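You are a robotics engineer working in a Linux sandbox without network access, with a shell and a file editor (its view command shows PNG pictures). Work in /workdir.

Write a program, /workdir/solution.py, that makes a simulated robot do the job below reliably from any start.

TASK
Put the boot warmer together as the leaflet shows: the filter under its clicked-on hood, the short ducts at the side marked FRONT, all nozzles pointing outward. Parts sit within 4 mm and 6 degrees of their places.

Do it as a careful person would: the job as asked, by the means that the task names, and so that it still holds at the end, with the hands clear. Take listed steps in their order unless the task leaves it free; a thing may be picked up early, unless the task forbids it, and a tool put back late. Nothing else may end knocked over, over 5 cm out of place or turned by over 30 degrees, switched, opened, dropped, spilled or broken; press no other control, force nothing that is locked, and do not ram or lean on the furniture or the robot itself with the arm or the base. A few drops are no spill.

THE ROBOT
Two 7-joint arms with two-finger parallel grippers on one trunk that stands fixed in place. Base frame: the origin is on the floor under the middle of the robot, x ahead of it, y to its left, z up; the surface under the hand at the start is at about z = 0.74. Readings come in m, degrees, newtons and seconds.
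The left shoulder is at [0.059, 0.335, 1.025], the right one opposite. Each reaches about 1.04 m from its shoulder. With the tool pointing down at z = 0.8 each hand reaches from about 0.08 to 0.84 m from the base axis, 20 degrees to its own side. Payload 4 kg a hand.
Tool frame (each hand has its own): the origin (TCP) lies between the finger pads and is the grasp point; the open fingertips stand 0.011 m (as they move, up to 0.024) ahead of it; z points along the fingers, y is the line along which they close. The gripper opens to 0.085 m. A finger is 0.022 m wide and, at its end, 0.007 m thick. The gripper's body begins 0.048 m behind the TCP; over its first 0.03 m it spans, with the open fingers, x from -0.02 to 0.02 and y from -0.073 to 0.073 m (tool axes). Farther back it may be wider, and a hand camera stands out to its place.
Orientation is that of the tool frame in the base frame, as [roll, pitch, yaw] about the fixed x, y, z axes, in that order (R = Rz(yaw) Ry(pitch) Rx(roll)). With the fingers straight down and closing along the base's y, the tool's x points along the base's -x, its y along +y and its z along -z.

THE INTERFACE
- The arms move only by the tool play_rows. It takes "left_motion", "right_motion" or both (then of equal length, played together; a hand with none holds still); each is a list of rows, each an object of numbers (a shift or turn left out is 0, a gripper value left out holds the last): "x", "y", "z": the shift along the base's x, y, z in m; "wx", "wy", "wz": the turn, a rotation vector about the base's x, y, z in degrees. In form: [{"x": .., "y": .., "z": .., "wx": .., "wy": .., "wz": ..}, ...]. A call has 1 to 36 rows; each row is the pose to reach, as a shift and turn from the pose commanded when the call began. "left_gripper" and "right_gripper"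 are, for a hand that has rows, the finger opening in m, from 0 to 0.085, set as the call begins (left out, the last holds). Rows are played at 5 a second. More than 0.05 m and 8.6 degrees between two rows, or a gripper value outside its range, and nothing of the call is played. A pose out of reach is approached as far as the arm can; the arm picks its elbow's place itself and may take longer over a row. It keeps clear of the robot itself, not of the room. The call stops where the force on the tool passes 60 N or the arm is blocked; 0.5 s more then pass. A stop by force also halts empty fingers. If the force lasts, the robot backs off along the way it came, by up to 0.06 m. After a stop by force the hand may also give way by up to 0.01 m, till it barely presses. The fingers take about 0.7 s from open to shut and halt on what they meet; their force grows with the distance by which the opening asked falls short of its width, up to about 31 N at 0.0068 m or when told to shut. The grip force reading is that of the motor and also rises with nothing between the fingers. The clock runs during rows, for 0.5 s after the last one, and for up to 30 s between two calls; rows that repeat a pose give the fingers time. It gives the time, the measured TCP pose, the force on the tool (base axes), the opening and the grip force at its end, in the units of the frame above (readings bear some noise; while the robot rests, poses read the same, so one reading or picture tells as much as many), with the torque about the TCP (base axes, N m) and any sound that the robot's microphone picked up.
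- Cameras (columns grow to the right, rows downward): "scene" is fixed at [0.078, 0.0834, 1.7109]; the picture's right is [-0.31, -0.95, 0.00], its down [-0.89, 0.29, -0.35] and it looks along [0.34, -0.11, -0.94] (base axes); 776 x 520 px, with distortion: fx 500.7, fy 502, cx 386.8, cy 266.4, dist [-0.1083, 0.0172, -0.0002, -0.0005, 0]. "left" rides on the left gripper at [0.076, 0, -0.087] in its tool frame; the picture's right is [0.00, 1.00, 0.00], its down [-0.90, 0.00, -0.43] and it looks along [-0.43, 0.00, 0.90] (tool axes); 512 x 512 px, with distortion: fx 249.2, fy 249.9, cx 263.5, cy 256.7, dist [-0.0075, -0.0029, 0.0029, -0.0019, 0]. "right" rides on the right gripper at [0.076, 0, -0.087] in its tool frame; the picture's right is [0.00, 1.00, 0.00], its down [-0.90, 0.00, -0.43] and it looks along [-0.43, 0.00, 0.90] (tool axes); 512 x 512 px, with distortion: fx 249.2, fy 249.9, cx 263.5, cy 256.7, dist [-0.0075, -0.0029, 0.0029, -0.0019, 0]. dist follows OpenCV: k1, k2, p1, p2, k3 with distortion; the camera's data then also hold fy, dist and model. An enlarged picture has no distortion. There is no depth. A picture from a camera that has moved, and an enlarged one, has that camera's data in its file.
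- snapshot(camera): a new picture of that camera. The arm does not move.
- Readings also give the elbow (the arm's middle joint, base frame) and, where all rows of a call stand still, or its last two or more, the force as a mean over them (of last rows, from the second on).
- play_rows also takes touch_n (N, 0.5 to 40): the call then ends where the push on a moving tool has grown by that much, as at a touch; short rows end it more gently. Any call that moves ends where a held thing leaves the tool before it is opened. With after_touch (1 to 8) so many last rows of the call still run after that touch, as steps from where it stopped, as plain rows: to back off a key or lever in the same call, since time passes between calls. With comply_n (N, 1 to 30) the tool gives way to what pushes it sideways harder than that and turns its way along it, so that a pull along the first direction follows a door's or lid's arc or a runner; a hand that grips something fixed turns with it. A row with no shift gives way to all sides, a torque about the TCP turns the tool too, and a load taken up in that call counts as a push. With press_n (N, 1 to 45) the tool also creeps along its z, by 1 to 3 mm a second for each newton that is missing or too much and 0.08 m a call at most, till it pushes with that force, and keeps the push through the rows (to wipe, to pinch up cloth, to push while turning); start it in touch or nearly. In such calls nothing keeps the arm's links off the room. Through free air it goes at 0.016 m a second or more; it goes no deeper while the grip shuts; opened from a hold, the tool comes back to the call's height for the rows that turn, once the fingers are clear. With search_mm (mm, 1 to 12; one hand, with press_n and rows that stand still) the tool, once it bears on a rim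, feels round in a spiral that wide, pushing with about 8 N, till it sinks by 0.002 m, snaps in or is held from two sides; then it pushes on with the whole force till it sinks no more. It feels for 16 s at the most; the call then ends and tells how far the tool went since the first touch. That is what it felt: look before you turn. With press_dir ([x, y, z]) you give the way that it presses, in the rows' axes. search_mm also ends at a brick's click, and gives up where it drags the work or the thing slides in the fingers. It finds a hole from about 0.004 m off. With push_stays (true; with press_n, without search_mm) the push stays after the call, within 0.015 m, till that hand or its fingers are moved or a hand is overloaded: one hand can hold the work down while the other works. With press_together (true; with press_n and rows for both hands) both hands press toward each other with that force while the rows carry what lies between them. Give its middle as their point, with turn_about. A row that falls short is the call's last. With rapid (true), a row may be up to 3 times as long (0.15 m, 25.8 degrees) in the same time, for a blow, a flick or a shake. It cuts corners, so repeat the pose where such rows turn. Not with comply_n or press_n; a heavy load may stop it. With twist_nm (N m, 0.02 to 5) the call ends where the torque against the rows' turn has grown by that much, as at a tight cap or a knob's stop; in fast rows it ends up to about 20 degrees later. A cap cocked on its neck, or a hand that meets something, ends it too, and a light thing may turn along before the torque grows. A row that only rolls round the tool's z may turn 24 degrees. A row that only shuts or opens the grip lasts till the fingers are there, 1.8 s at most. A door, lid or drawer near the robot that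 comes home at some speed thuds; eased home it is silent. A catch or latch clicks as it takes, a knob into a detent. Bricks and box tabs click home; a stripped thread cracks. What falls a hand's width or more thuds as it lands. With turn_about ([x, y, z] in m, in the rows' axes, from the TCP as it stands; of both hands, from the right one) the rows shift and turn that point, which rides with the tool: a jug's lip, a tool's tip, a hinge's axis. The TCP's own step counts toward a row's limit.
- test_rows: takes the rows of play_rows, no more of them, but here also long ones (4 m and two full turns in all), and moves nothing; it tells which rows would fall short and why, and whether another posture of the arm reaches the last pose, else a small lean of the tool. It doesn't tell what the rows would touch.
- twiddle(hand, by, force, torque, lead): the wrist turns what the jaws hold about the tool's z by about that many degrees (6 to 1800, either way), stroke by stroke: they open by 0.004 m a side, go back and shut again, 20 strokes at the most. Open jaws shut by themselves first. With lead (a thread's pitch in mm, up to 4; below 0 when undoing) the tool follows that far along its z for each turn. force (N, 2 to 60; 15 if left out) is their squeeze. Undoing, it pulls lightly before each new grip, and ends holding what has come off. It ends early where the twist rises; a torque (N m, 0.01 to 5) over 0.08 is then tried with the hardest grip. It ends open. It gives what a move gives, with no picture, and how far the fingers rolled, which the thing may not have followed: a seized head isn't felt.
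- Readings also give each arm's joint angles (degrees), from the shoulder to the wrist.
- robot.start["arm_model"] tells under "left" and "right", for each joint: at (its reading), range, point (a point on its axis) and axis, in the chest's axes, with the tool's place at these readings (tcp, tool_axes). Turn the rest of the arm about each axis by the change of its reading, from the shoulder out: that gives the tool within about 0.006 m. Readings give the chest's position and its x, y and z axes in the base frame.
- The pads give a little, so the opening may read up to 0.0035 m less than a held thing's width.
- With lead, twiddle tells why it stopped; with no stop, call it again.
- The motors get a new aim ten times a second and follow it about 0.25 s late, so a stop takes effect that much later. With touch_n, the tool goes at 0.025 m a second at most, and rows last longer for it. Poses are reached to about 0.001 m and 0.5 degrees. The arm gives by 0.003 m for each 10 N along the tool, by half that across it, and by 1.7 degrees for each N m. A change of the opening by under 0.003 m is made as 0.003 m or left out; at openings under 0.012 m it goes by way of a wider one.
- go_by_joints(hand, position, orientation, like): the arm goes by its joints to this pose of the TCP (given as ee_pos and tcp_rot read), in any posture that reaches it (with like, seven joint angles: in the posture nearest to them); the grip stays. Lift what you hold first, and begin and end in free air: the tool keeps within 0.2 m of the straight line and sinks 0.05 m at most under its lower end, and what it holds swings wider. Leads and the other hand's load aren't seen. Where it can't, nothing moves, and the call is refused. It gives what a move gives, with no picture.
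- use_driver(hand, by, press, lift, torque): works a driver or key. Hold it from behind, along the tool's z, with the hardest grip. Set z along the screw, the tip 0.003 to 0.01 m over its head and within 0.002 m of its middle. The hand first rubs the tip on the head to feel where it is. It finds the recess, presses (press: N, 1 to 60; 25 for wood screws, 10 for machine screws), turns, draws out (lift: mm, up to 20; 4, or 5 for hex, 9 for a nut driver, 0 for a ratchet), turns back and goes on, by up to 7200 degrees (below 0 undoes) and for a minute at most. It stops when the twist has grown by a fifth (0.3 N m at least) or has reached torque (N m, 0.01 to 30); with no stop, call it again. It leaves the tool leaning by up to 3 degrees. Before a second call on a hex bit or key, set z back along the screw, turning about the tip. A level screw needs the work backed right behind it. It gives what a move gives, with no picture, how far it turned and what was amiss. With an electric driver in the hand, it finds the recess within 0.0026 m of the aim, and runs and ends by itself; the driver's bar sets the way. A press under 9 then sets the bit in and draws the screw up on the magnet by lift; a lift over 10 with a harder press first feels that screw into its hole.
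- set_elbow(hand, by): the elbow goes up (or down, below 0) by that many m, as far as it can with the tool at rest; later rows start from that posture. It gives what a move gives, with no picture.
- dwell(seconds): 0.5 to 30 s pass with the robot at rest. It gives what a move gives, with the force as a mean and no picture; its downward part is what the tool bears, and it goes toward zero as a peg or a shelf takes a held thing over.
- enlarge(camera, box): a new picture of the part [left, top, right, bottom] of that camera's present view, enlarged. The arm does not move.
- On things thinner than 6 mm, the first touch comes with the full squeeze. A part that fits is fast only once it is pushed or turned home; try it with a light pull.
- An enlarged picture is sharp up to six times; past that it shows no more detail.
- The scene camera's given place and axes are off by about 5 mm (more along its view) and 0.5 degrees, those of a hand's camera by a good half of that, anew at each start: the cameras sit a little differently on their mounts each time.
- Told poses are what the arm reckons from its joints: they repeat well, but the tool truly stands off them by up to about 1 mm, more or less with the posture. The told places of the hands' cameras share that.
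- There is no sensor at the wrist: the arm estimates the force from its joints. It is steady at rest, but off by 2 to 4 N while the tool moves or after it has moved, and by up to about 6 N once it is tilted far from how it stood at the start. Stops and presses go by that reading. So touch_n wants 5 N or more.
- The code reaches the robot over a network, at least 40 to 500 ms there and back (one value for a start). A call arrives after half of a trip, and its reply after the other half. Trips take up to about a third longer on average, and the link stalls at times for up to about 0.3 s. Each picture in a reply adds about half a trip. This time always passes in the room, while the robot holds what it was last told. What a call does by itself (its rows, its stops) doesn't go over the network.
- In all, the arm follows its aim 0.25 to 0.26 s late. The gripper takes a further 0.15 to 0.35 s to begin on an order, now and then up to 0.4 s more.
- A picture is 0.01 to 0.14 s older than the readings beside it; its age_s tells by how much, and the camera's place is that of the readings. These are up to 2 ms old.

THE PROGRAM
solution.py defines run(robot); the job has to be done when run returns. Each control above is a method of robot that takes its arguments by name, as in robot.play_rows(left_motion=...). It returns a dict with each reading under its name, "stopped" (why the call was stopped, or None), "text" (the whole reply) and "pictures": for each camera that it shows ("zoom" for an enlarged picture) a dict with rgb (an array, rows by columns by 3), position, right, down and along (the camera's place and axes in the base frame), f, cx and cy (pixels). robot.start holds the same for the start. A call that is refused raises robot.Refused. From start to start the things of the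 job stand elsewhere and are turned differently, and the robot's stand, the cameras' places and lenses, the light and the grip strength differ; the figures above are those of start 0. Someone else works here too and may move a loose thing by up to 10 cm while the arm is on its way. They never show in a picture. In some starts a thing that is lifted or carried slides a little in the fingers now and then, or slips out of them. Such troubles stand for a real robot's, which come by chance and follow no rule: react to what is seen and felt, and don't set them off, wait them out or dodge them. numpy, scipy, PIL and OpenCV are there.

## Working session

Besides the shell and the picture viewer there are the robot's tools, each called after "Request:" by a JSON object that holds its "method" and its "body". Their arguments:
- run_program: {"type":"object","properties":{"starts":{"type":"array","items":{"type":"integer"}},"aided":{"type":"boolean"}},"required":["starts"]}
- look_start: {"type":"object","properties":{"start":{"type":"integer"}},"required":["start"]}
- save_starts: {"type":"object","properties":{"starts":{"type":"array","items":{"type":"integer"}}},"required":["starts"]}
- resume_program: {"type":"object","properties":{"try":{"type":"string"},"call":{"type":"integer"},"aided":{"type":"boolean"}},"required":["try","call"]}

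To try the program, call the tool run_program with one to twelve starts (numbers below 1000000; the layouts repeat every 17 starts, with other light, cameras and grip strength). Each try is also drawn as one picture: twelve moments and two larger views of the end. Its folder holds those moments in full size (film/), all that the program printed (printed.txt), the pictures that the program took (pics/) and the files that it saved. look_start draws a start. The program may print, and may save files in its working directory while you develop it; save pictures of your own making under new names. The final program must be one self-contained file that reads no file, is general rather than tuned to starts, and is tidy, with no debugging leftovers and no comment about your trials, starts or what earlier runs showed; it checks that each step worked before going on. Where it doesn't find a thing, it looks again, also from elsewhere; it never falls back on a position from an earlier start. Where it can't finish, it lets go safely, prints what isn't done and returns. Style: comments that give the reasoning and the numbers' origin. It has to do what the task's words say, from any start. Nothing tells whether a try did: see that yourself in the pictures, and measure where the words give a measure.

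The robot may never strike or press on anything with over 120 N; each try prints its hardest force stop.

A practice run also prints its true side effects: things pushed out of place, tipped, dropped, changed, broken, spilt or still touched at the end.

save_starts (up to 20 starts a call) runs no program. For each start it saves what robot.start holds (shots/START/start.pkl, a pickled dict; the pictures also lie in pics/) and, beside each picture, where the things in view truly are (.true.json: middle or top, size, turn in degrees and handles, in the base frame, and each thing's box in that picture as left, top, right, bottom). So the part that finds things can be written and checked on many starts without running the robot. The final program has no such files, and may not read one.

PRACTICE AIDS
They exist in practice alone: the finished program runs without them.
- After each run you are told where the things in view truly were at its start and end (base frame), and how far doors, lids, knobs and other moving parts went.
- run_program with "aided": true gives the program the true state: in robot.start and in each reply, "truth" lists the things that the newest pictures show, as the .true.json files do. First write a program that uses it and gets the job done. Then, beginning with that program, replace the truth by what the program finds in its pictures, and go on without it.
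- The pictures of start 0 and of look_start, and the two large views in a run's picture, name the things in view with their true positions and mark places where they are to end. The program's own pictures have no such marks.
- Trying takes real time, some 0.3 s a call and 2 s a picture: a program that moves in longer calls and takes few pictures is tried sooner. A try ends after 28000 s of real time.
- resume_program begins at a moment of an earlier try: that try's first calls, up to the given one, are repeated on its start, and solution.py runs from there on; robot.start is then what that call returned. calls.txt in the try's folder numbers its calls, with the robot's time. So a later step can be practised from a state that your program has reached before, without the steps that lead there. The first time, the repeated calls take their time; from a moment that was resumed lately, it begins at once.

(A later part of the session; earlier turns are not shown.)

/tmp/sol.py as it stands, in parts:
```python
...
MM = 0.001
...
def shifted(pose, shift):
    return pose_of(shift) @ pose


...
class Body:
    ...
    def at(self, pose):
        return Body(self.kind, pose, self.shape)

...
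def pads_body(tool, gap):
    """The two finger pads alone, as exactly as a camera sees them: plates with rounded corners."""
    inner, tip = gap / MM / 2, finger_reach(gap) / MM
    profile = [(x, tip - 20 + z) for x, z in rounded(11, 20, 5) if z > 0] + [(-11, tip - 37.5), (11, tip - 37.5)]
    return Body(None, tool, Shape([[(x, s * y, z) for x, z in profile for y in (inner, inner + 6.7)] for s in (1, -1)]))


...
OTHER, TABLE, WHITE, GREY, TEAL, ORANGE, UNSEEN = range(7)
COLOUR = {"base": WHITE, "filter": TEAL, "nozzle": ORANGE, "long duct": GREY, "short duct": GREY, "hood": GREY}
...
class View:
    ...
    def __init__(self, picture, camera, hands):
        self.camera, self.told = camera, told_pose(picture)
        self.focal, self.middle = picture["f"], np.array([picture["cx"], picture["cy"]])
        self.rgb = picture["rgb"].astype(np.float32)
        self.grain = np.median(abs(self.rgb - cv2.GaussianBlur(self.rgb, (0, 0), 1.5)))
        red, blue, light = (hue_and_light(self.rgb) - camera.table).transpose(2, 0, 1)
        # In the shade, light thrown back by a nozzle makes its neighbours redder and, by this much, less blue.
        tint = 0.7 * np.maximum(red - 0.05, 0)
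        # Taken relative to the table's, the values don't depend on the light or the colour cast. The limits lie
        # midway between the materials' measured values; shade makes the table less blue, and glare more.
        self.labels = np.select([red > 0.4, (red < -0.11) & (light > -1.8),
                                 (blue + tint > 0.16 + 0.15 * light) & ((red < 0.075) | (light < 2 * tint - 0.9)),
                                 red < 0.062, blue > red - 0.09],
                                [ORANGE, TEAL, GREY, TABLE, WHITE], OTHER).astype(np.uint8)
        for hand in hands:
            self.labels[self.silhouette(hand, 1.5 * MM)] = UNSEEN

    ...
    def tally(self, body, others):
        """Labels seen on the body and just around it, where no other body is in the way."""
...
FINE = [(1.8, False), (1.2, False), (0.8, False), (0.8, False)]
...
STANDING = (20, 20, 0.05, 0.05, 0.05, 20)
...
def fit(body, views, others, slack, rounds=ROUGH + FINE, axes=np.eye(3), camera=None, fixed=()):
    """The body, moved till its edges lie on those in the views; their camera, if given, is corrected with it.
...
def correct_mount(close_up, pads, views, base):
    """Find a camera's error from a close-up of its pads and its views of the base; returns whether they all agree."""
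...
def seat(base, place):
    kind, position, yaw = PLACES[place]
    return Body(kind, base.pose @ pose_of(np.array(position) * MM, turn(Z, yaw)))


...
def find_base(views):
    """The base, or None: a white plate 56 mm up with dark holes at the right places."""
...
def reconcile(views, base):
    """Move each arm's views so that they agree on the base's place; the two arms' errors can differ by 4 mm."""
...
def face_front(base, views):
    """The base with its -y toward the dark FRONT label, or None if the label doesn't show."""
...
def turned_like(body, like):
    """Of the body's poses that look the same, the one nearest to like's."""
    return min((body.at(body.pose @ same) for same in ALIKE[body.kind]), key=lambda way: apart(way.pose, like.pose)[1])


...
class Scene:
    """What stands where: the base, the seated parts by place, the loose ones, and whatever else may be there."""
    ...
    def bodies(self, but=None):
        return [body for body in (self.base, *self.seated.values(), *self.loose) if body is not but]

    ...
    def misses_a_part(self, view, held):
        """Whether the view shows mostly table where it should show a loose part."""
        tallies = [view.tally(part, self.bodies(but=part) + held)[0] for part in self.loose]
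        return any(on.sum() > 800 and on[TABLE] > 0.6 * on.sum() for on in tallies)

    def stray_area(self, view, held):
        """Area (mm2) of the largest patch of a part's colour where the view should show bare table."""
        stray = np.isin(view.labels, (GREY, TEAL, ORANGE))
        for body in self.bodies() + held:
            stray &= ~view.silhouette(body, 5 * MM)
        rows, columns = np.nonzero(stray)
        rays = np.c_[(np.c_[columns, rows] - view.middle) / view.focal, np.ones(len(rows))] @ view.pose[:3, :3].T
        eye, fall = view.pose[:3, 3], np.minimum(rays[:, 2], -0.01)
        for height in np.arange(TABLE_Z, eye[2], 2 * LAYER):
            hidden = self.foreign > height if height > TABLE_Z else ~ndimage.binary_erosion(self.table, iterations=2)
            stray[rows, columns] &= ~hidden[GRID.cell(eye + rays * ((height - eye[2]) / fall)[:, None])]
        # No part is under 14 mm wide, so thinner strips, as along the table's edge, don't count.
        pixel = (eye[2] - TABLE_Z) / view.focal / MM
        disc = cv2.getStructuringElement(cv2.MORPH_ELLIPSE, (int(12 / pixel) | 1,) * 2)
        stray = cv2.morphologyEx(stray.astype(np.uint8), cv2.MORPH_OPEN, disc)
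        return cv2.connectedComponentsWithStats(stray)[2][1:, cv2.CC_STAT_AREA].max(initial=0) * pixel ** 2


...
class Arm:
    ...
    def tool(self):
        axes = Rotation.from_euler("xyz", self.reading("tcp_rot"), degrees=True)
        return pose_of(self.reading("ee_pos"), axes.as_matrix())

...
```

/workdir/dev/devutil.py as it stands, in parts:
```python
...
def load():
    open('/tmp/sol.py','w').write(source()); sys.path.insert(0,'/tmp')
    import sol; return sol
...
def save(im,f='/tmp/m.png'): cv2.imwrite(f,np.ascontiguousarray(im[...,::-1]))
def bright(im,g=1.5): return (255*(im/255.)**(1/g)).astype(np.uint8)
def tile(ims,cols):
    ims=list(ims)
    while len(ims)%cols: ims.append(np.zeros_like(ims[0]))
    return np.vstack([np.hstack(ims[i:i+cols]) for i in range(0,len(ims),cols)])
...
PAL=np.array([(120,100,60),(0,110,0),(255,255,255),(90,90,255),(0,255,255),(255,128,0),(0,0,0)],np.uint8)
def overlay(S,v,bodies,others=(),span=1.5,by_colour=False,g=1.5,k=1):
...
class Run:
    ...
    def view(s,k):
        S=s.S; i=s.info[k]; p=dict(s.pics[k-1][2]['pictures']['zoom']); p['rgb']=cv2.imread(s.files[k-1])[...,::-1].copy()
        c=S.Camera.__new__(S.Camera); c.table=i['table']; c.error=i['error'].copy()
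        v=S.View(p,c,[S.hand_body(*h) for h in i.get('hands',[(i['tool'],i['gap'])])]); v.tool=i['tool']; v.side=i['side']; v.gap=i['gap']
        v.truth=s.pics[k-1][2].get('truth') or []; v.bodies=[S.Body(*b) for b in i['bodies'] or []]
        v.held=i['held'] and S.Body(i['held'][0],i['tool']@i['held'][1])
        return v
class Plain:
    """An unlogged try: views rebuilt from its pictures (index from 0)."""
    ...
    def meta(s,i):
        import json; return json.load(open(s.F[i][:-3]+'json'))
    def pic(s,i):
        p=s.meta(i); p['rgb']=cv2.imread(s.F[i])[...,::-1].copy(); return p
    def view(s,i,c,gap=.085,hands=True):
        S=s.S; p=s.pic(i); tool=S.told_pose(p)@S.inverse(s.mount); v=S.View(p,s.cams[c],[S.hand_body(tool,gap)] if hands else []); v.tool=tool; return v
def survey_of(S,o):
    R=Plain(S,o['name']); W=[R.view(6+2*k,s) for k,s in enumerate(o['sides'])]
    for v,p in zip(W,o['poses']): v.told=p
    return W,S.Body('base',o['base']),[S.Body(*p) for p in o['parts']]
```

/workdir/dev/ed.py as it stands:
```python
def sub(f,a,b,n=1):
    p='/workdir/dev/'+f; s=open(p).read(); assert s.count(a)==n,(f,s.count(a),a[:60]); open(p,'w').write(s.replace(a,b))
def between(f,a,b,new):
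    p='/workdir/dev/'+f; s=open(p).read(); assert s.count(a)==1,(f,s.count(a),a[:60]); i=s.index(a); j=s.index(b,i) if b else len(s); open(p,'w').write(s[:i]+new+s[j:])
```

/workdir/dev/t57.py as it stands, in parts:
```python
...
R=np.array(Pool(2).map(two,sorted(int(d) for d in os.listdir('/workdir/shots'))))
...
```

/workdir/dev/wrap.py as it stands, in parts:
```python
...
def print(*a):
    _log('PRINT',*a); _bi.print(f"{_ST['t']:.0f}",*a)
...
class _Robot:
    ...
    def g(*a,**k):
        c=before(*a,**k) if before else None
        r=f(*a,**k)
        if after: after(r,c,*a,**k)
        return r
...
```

```bash
cd /workdir/dev && grep "SCENE\|short duct" ../runs/040_start7002/log.txt | cut -c1-400 | sed 's/seated \[\] \[[^]]*\]//' ; python3 endcheck.py 040; python3 - <<'EOF'
from devutil import *
S=load(); R=Plain(S,'039_start7008')
T=[(int(l.split()[0]),float(l.split()[1])) for l in open(R.dir+'/calls.txt') if 'enlarge' in l]
print(' '.join(f"{i}{'z' if R.meta(i)['f']>262 else 'W' if R.view(i,0,hands=False).tool[2,3]>1.1 else 'w'}" for i in range(len(T))))
EOF
```

```text
[  78.7 c46 p20] SCENE 6 views; base [492.7, 18.5, 769.9] -97.8  loose no[398,164,784]0/0.81 no[277,240,784]0/0.77 no[331,-162,784]0/0.84 no[315,-260,784]0/0.84 fi[346,79,765]0/0.74 lo[525,-156,800]0/0.79 sh[448,-290,773]0/0.76 lo[546,180,801]0/0.72 ho[340,7,750]0/0.86
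[ 261.9 c94 p36] SCENE 14 views; base [492.8, 18.7, 769.8] -97.8  loose no[276,239,784]0/0.78 no[398,164,784]0/0.82 no[332,-162,784]0/0.78 no[316,-260,784]0/0.77 fi[346,79,765]0/0.73 lo[526,-156,800]0/0.73 sh[448,-291,773]0/0.72 lo[546,179,800]0/0.68 ho[340,7,750]0/0.82 sh[448,223,773]0/0.54
[ 453.1 c172 p54] SCENE 6 views; base [492.9, 18.4, 769.9] -97.9 seated [0] [0.75, -0.08, -0.15, -0.16, -0.17, -0.15, -0.07, -0.09, -0.06, -0.08] loose no[399,164,784]0/0.82 no[277,240,784]0/0.81 no[331,-162,784]0/0.81 no[315,-260,784]0/0.84 sh[448,-290,773]0/0.78 lo[525,-156,800]0/0.76 lo[547,179,801]0/0.71 ho[341,12,750]0/0.85
[ 636.6 c220 p70] SCENE 14 views; base [492.7, 18.5, 769.9] -97.8 seated [0] [0.78, -0.1, -0.15, -0.16, -0.16, -0.12, -0.08, -0.07, -0.04, -0.06] loose no[276,239,784]0/0.77 no[398,164,784]0/0.82 no[331,-162,784]0/0.78 no[316,-260,784]0/0.78 lo[526,-156,800]0/0.71 sh[448,-291,773]0/0.71 lo[546,179,800]0/0.68 ho[341,12,750]0/0.79 sh[448,223,773]0/0.55
[ 834.8 c321 p97] PLAN place 4 short duct direct right w 32.6 tilt 0 0 from [448.0, -291.0, 773.0] lean 0 to [442.0, -38.0, 813.0] lean 0 real 807
[ 860.8 c331 p99]   refit short duct [-0.3, 0.5, 0.0] 0.4 [0.94, 0.95, 0.94] vs truth [-1.3, -0.4, 0.0] yaw -0.7 lean 0.0/0
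[ 892.7 c353 p105]   seated? short duct 0.89 ([0.5, 0.1, 0.1], 0.5) vs truth [0.2, -0.6, -0.1] yaw 0.2 lean 0.1/0
[ 892.7 c353 p105] PLAN place 5 short duct direct left w 32.6 tilt 0 0 from [448.0, 223.0, 773.0] lean 0 to [461.0, 87.0, 813.0] lean 0 real 856
[ 921.5 c363 p107]   refit short duct [-1.1, 1.2, 0.1] 1.8 [0.9, 0.91, 0.9] vs truth [-0.4, 0.3, 0.1] yaw 0.3 lean 0.0/0
[ 951.0 c385 p113]   seated? short duct 0.77 ([0.1, -0.4, 0.9], 0.5) vs truth [-1.0, 0.5, -0.1] yaw -0.0 lean 0.1/0
[1254.5 c542 p156] SCENE 6 views; base [493.2, 18.5, 770.0] -97.5 seated [0, 1, 2, 3, 4, 5, 6, 7, 8, 9] [-0.0, 0.84, 0.73, 0.68, 0.67, 0.61, 0.84, 0.8, 0.83, 0.86] loose 
/040_start7002 worst mm/yaw/tilt [1.3 0.  0. ] base moved 0.0 0.0
0W 1w 2W 3w 4z 5z 6W 7z 8W 9z 10W 11z 12W 13z 14W 15z 16W 17z 18W 19W 20w 21z 22z 23w 24z 25z 26z 27z 28w 29z 30z 31w 32z 33z 34z 35z 36w 37z 38z 39w 40z 41z 42w 43z 44z 45z 46z 47w 48z 49z 50W 51W 52W 53W 54W 55W 56W 57W 58w 59z 60z 61w 62z 63z 64z 65w 66z 67z 68w 69z 70z 71w 72z 73z 74z 75w 76z 77z 78W 79W 80W 81W 82W 83W 84W 85W 86w 87z 88z 89w 90z 91z 92z 93w 94z 95z 96W 97W 98W 99W 100W 101W 102W 103W 104W 105W 106W 107W 108W 109W 110W 111W 112w 113z 114z 115w 116z 117z 118w 119z 120z 121z 122w 123z 124z 125w 126z 127z 128z 129w 130z 131z 132w 133z 134z 135W 136W 137W 138W 139W 140W 141W 142W 143W 144W 145W 146W 147W 148W 149W 150W 151w 152z 153z 154w 155z 156z 157z 158z 159w 160z 161z 162w 163z 164z 165z 166z 167w 168z 169z 170w 171W 172W 173W 174W 175W 176W 177W 178W 179w 180z 181z 182w 183z 184z 185z 186w 187z 188z 189w 190z 191z 192z 193w 194z 195z 196w 197w 198W 199W 200W 201W 202W 203W 204W 205W 206w 207z 208z 209w 210z 211z 212z 213z 214w 215z 216z 217w 218z 219z 220z 221z 222w 223z 224z 225w 226z 227z 228z 229z 230w 231z 232z 233w 234z 235z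 236z 237z 238w 239z 240z 241W 242W 243W 244W 245W 246W 247W 248W 249w 250z 251z 252w 253z 254z 255z 256w 257z 258z 259w 260z 261z 262z 263z 264W 265W 266W 267W 268W 269W 270W 271W
```

```bash
cd /workdir/dev && python3 - <<'EOF'
from devutil import *
S=load(); R=Plain(S,'039_start7008'); ims=[]
for i in (136,161,170,172,175,179,188,196,197,199,202,206):
    im=cv2.resize(bright(R.pic(i)['rgb']),(420,420),interpolation=cv2.INTER_AREA); cv2.putText(im,f'{i} {(R.view(i,0).tool[:3,3]*1e3).round()}',(4,410),0,.6,(255,255,0),1,cv2.LINE_AA); ims.append(im)
save(tile(ims,4))
EOF
```

```text
(no output)
```

View /tmp/m.png

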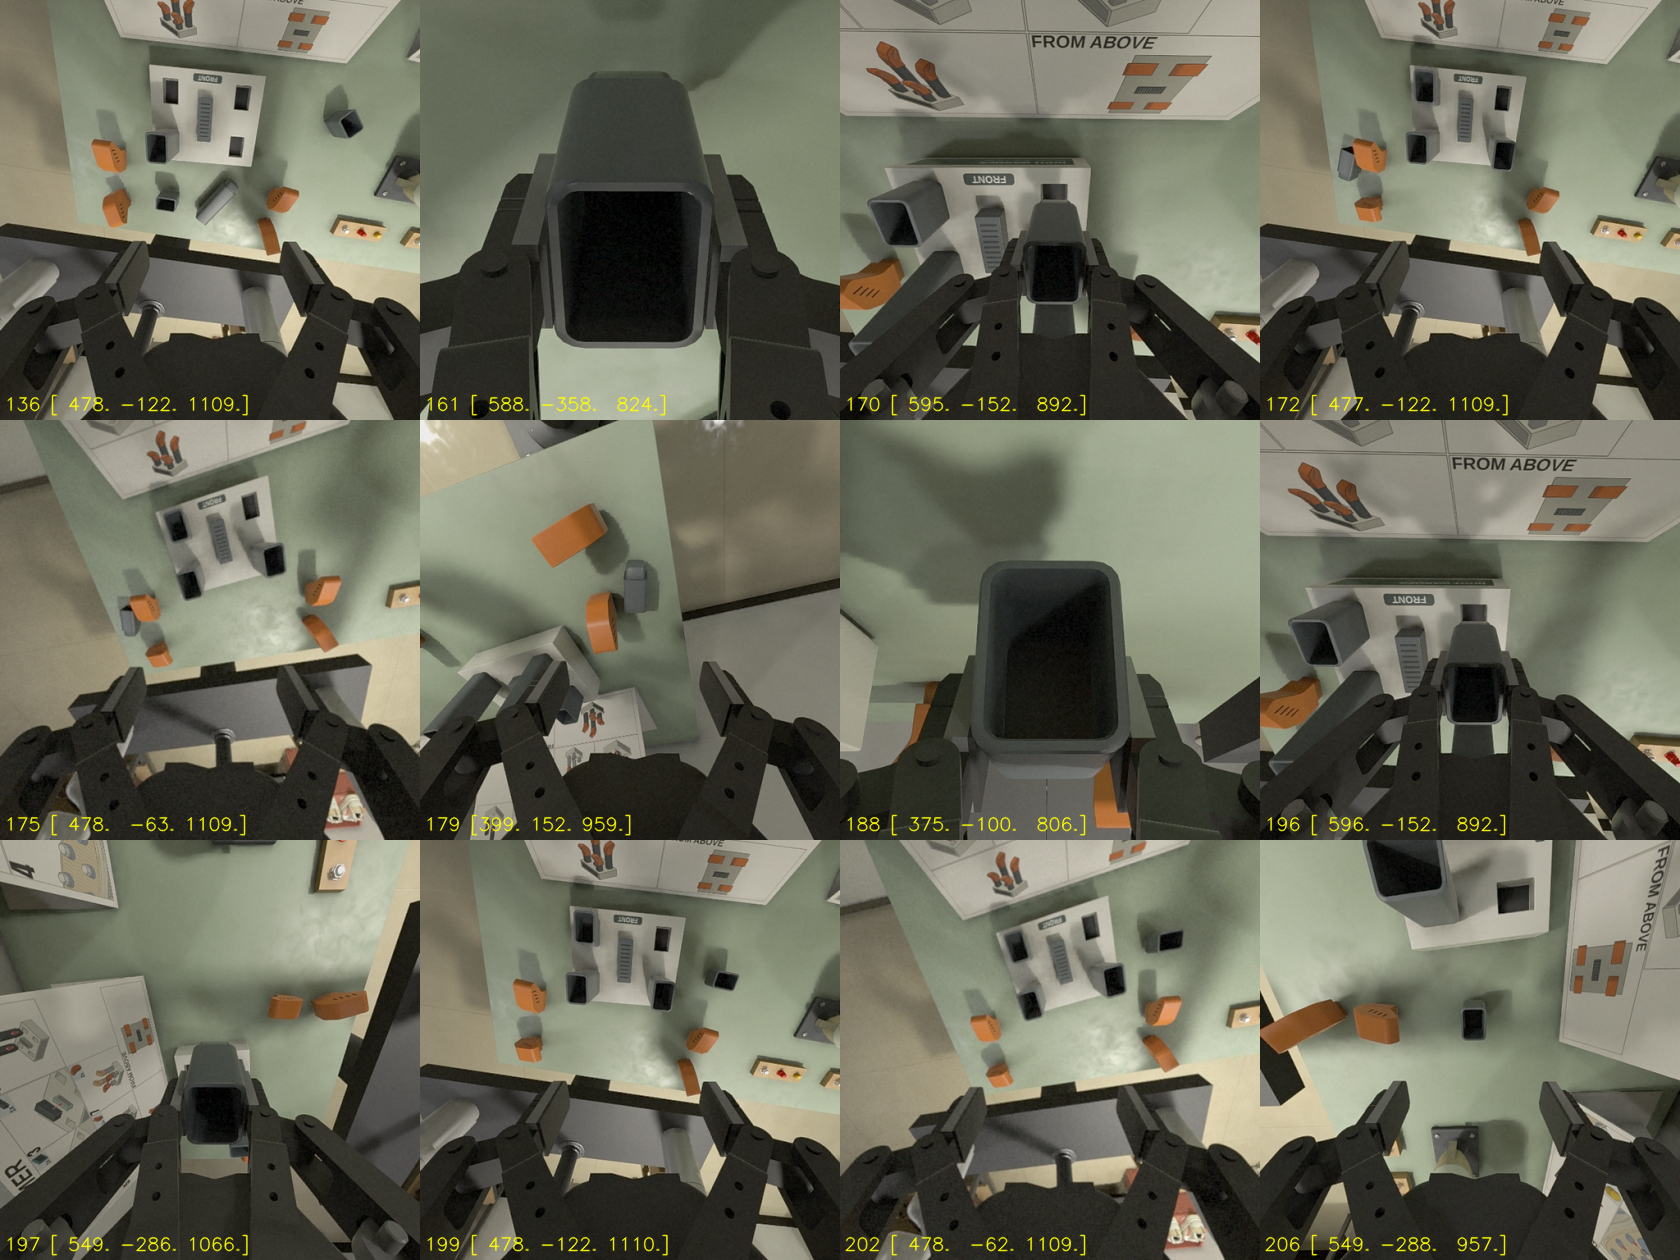

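```bash
cd /workdir/dev && cat > t80.py <<'EOF'
from devutil import *
S=load(); R=Plain(S,'039_start7008')
from sol import *
np.set_printoptions(suppress=True,precision=1,linewidth=160)
sides=[1]*3+[0]*3
W,E=([R.view(a+2*k,sides[k]) for k in range(6)] for a in (6,7)); b=find_base(W); print(W[0].tool[:3,3])
for s in (0,1):
    v=R.view(4+s,s,hands=False); print(correct_mount(v,pads_body(v.tool,.03),[e for e in E if e.camera is v.camera],b))
b0=face_front(b,W)
W=[R.view(171+k,sides[k]) for k in range(6)]; print(W[0].tool[:3,3]); far=[R.view(177,0),R.view(178,1)]
b=fit(find_base(W),W,[],STANDING,FINE); reconcile(W,b); b=turned_like(b,b0)
class B: seated=range(5); tried=[]
sc=Scene(W,far,b,B,.6); print(sorted(sc.seated),[(p.kind,p.centre*1e3) for p in sc.loose])
sc.loose=[p for p in sc.loose if p.kind=='nozzle']
v=R.view(196,1,.0325); g=seat(b,[p for p in (4,5) if p not in sc.seated][0]); g=g.at(shifted(g.pose,43*MM*Z)); g=fit(g,[v],[],(2,2,5,1,1,1),[(4,False)]+FINE)
print(sc.misses_a_part(v,[g]),[v.tally(p,sc.bodies(but=p)+[g])[0] for p in sc.loose])
keep=[]; cc=cv2.connectedComponentsWithStats; cv2.connectedComponentsWithStats=lambda m:(keep.append(m),cc(m))[1]
print(sc.stray_area(v,[g])); im=overlay(S,v,sc.bodies()+[g]); im[keep[0]>0]=(255,0,0)
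pickle.dump((sc,v,g),open('/tmp/t80.pkl','wb'))
save(cv2.resize(np.hstack([im,PAL[v.labels]]),None,fx=1.6,fy=1.6))
EOF
python3 t80.py
```

```text
[0.4 0.  1.1]
True
True
[ 0.4 -0.2  1.1]
[0, 1, 2, 4] [('nozzle', array([ 313.9, -287.7,  783.8])), ('nozzle', array([ 421.5, -283.4,  783.8]))]
False [array([0., 0., 0., 0., 0., 0.]), array([0., 0., 0., 0., 0., 0.])]
847.4930917448823
```

```bash
cd /workdir/dev && sed -i 's/R.view(a+2\*k,sides\[k\])/R.view(a+2*k,1-sides[k])/' t80.py && python3 t80.py
```

```text
[0.4 0.  1.1]
True
True
[ 0.4 -0.2  1.1]
[0, 1, 2, 3, 4] [('nozzle', array([ 421.3, -284.4,  783.8])), ('nozzle', array([ 318.1, -286.9,  783.8])), ('nozzle', array([328. ,  95.4, 783.8])), ('nozzle', array([449.8,  88.4, 783.8])), ('short duct', array([416. , 146.6, 761.6]))]
False [array([0., 0., 0., 0., 0., 0.]), array([0., 0., 0., 0., 0., 0.]), array([0., 0., 0., 0., 0., 0.]), array([ 102.3,    0. ,    0. ,    0. ,    0. , 4281. ])]
755.5752865717307
```

View /tmp/m.png

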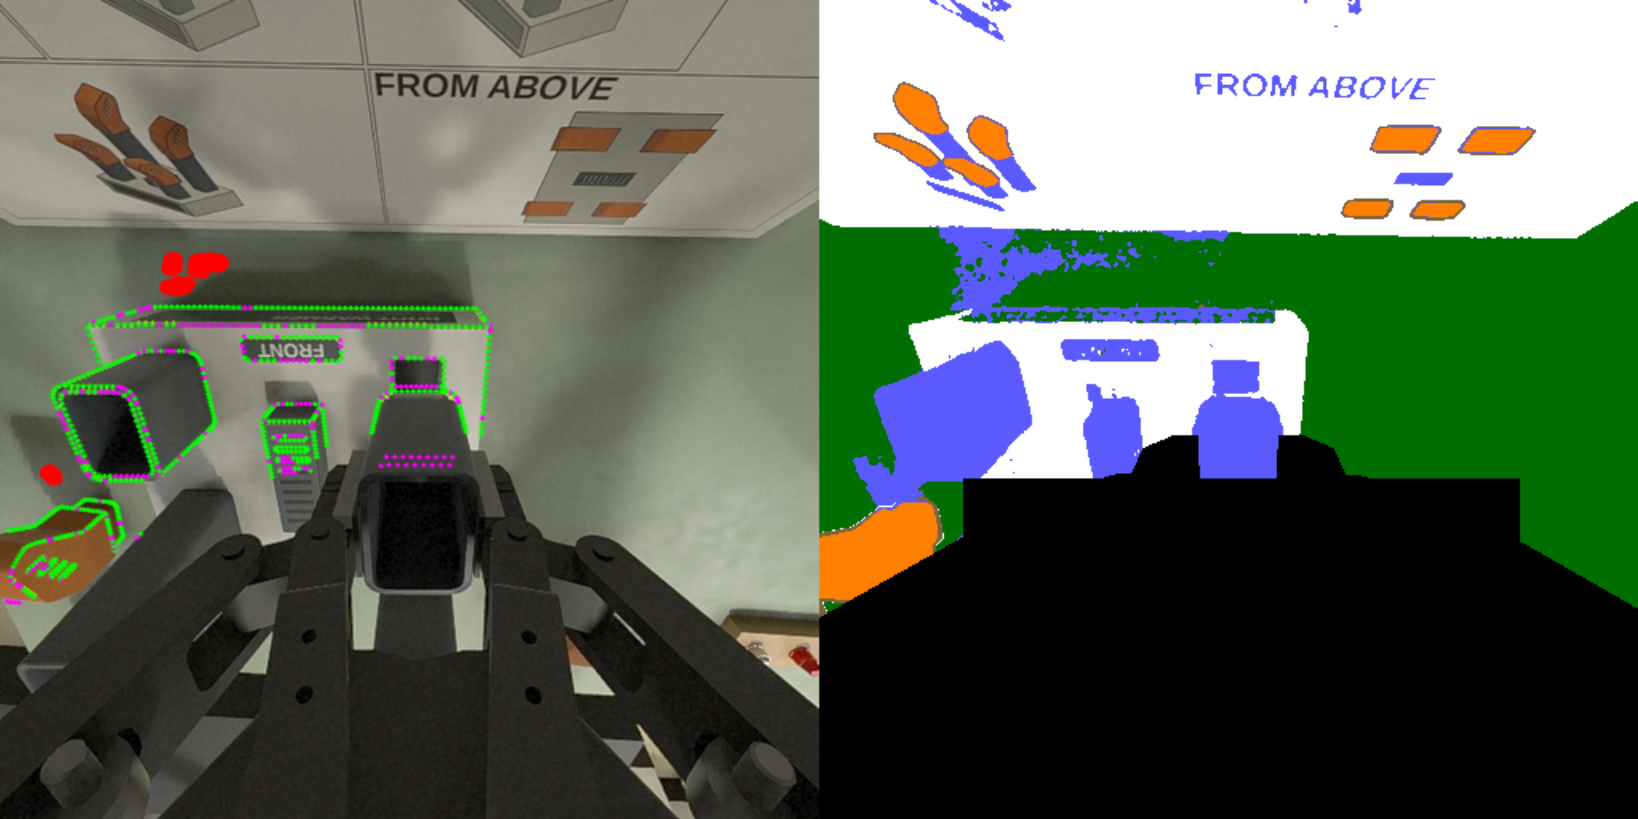

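```bash
cd /workdir/dev && cat > /tmp/e.py <<'EOF'
from ed import *
between('src/b_vision.py','''        # Taken relative to the table's, the values''','''        for hand in hands:''','''        # Taken relative to the table's, the values don't depend on the light or the colour cast. The limits lie
        # midway between the materials' measured values; shade makes the table less blue, and glare more.
        self.greyness = blue + tint - 0.16 - 0.15 * light
        self.labels = np.select([red > 0.4, (red < -0.11) & (light > -1.8),
                                 (self.greyness > 0) & ((red < 0.075) | (light < 2 * tint - 0.9)),
                                 red < 0.062, blue > red - 0.09],
                                [ORANGE, TEAL, GREY, TABLE, WHITE], OTHER).astype(np.uint8)
''')
sub('src/c_scene.py','''        stray = np.isin(view.labels, (GREY, TEAL, ORANGE))
''','''        # Deep shade on the table can be up to 0.04 over the limit for grey; a grey part is mostly 0.1 over it.
        stray = np.isin(view.labels, (TEAL, ORANGE)) | (view.labels == GREY) & (view.greyness > 0.04)
''')
EOF
PYTHONPATH=.:$PYTHONPATH python3 /tmp/e.py; python3 t80.py | tail -1; cat > t81.py <<'EOF'
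from devutil import *
from multiprocessing import Pool
S=load(); cv2.setNumThreads(1)
from sol import *
np.set_printoptions(suppress=True,precision=3,linewidth=160)
sc,v,g=pickle.load(open('/tmp/t80.pkl','rb')); print('shade',np.percentile(v.greyness[150:185,85:150],[50,90,99]),np.percentile(v.greyness[290:305,25:50],[50,90,99]))
G=np.vstack([o[0]['grey'] for o in pickle.load(open('/tmp/t74.pkl','rb'))]); print('parts',np.percentile(G[:,1]+.7*np.maximum(G[:,0]-.05,0)-.16-.15*G[:,2],[5,10,25,50]))
# a part that the scene doesn't know: how large does it show?
def one(o):
    W,b,T=survey_of(S,o); S.find_seated=lambda *a:{}; S.find_parts=lambda *a:T; sc=Scene(W,[],b,None,.6); out=[]
    for t in T:
        if COLOUR[t.kind]!=GREY: continue
        sc.loose=[p for p in T if p is not t]
        for v in (W[0],W[4]):
            if v.tally(t,sc.bodies())[0].sum()<1200: continue
            a=sc.stray_area(v,[]); v.greyness+=.04; c=sc.stray_area(v,[]); v.greyness-=.04; out.append((c,a))
    return out
A=np.array([x for r in Pool(2).map(one,pickle.load(open('surveys.pkl','rb'))[::2],1) for x in r])
print(len(A),'caught before',(A[:,0]>600).sum(),'now',(A[:,1]>600).sum())
EOF
OMP_NUM_THREADS=1 python3 t81.py
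```

```text
0.0
shade [0.008 0.025 0.038] [0.014 0.034 0.044]
parts [0.015 0.037 0.073 0.109]
435 caught before 434 now 424
```

```bash
cd /workdir/dev && sed -i 's/can be up to 0.04 over the limit/can be up to 0.03 over the limit/; s/(view.greyness > 0.04)/(view.greyness > 0.03)/' src/c_scene.py && sed -i 's/=\.04/=.03/g' t81.py && python3 t80.py | tail -1 && OMP_NUM_THREADS=1 python3 t81.py | tail -1; python3 build.py final && python3 /tmp/lint.py; awk 'length>120' ../solution.py | wc -l; md5sum ../solution.py; rm -rf src_v12; cp -r src src_v12; cp ../solution.py final_v12.py; diff final_v11.py final_v12.py
```

```text
0.0
435 caught before 434 now 429
1866 lines
unused def run
[]
[]
0
497914f0a1be10cb27b1c0afa34b90ac  ../solution.py
305c305,307
<         # Taken relative to the table's, these don't depend on the light or the colour cast. The limits lie
---
>         # In the shade, light thrown back by a nozzle makes its neighbours redder and, by this much, less blue.
>         tint = 0.7 * np.maximum(red - 0.05, 0)
>         # Taken relative to the table's, the values don't depend on the light or the colour cast. The limits lie
306a309
>         self.greyness = blue + tint - 0.16 - 0.15 * light
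308c311
<                                  (blue > 0.16 + 0.15 * light) & ((red < 0.075) | (light < -0.9)),
---
>                                  (self.greyness > 0) & ((red < 0.075) | (light < 2 * tint - 0.9)),
724,725c727,728
< # Less will do for a part at the very place where it is expected.
< SURE, LIKELY, FAIR = 0.7, 0.6, 0.55
---
> # Less will do for a part at the very place where it is expected, and less still as a reason for a close look.
> SURE, LIKELY, FAIR, POSSIBLE = 0.7, 0.6, 0.55, 0.45
746,747c749,750
< def find_parts(views, known):
<     """The loose parts, given the base (first) and the parts that sit on it."""
---
> def find_parts(views, known, least):
>     """The loose parts that score over least, best first, given the base (first) and the parts that sit on it."""
788c791
<                 examine(colour, cell, LIKELY)
---
>                 examine(colour, cell, least)
924c927
<     def __init__(self, views, far_views, base, before):
---
>     def __init__(self, views, far_views, base, before, least):
927c930
<         self.loose = find_parts(views, [base, *self.seated.values()])
---
>         self.loose = find_parts(views, [base, *self.seated.values()], least)
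982c985,986
<         stray = np.isin(view.labels, (GREY, TEAL, ORANGE))
---
>         # Deep shade on the table can be up to 0.03 over the limit for grey; a grey part is mostly 0.1 over it.
>         stray = np.isin(view.labels, (TEAL, ORANGE)) | (view.labels == GREY) & (view.greyness > 0.03)
1571,1572c1575,1581
<         """Find everything anew. If a part is missing, look again and from more places."""
<         for stations in [STATIONS + FURTHER_STATIONS] if thorough else [STATIONS, STATIONS + FURTHER_STATIONS]:
---
>         """Find everything anew.
> 
>         If a part is missing, look again from more places and settle for its best likeness: nothing is gripped
>         before a close look has borne it out.
>         """
>         quick, wide = (STATIONS, LIKELY), (STATIONS + FURTHER_STATIONS, POSSIBLE)
>         for stations, least in [wide] if thorough else [quick, wide]:
1584c1593
<                 self.scene = Scene(views, self.far_views(), base, self.scene)
---
>                 self.scene = Scene(views, self.far_views(), base, self.scene, least)
```

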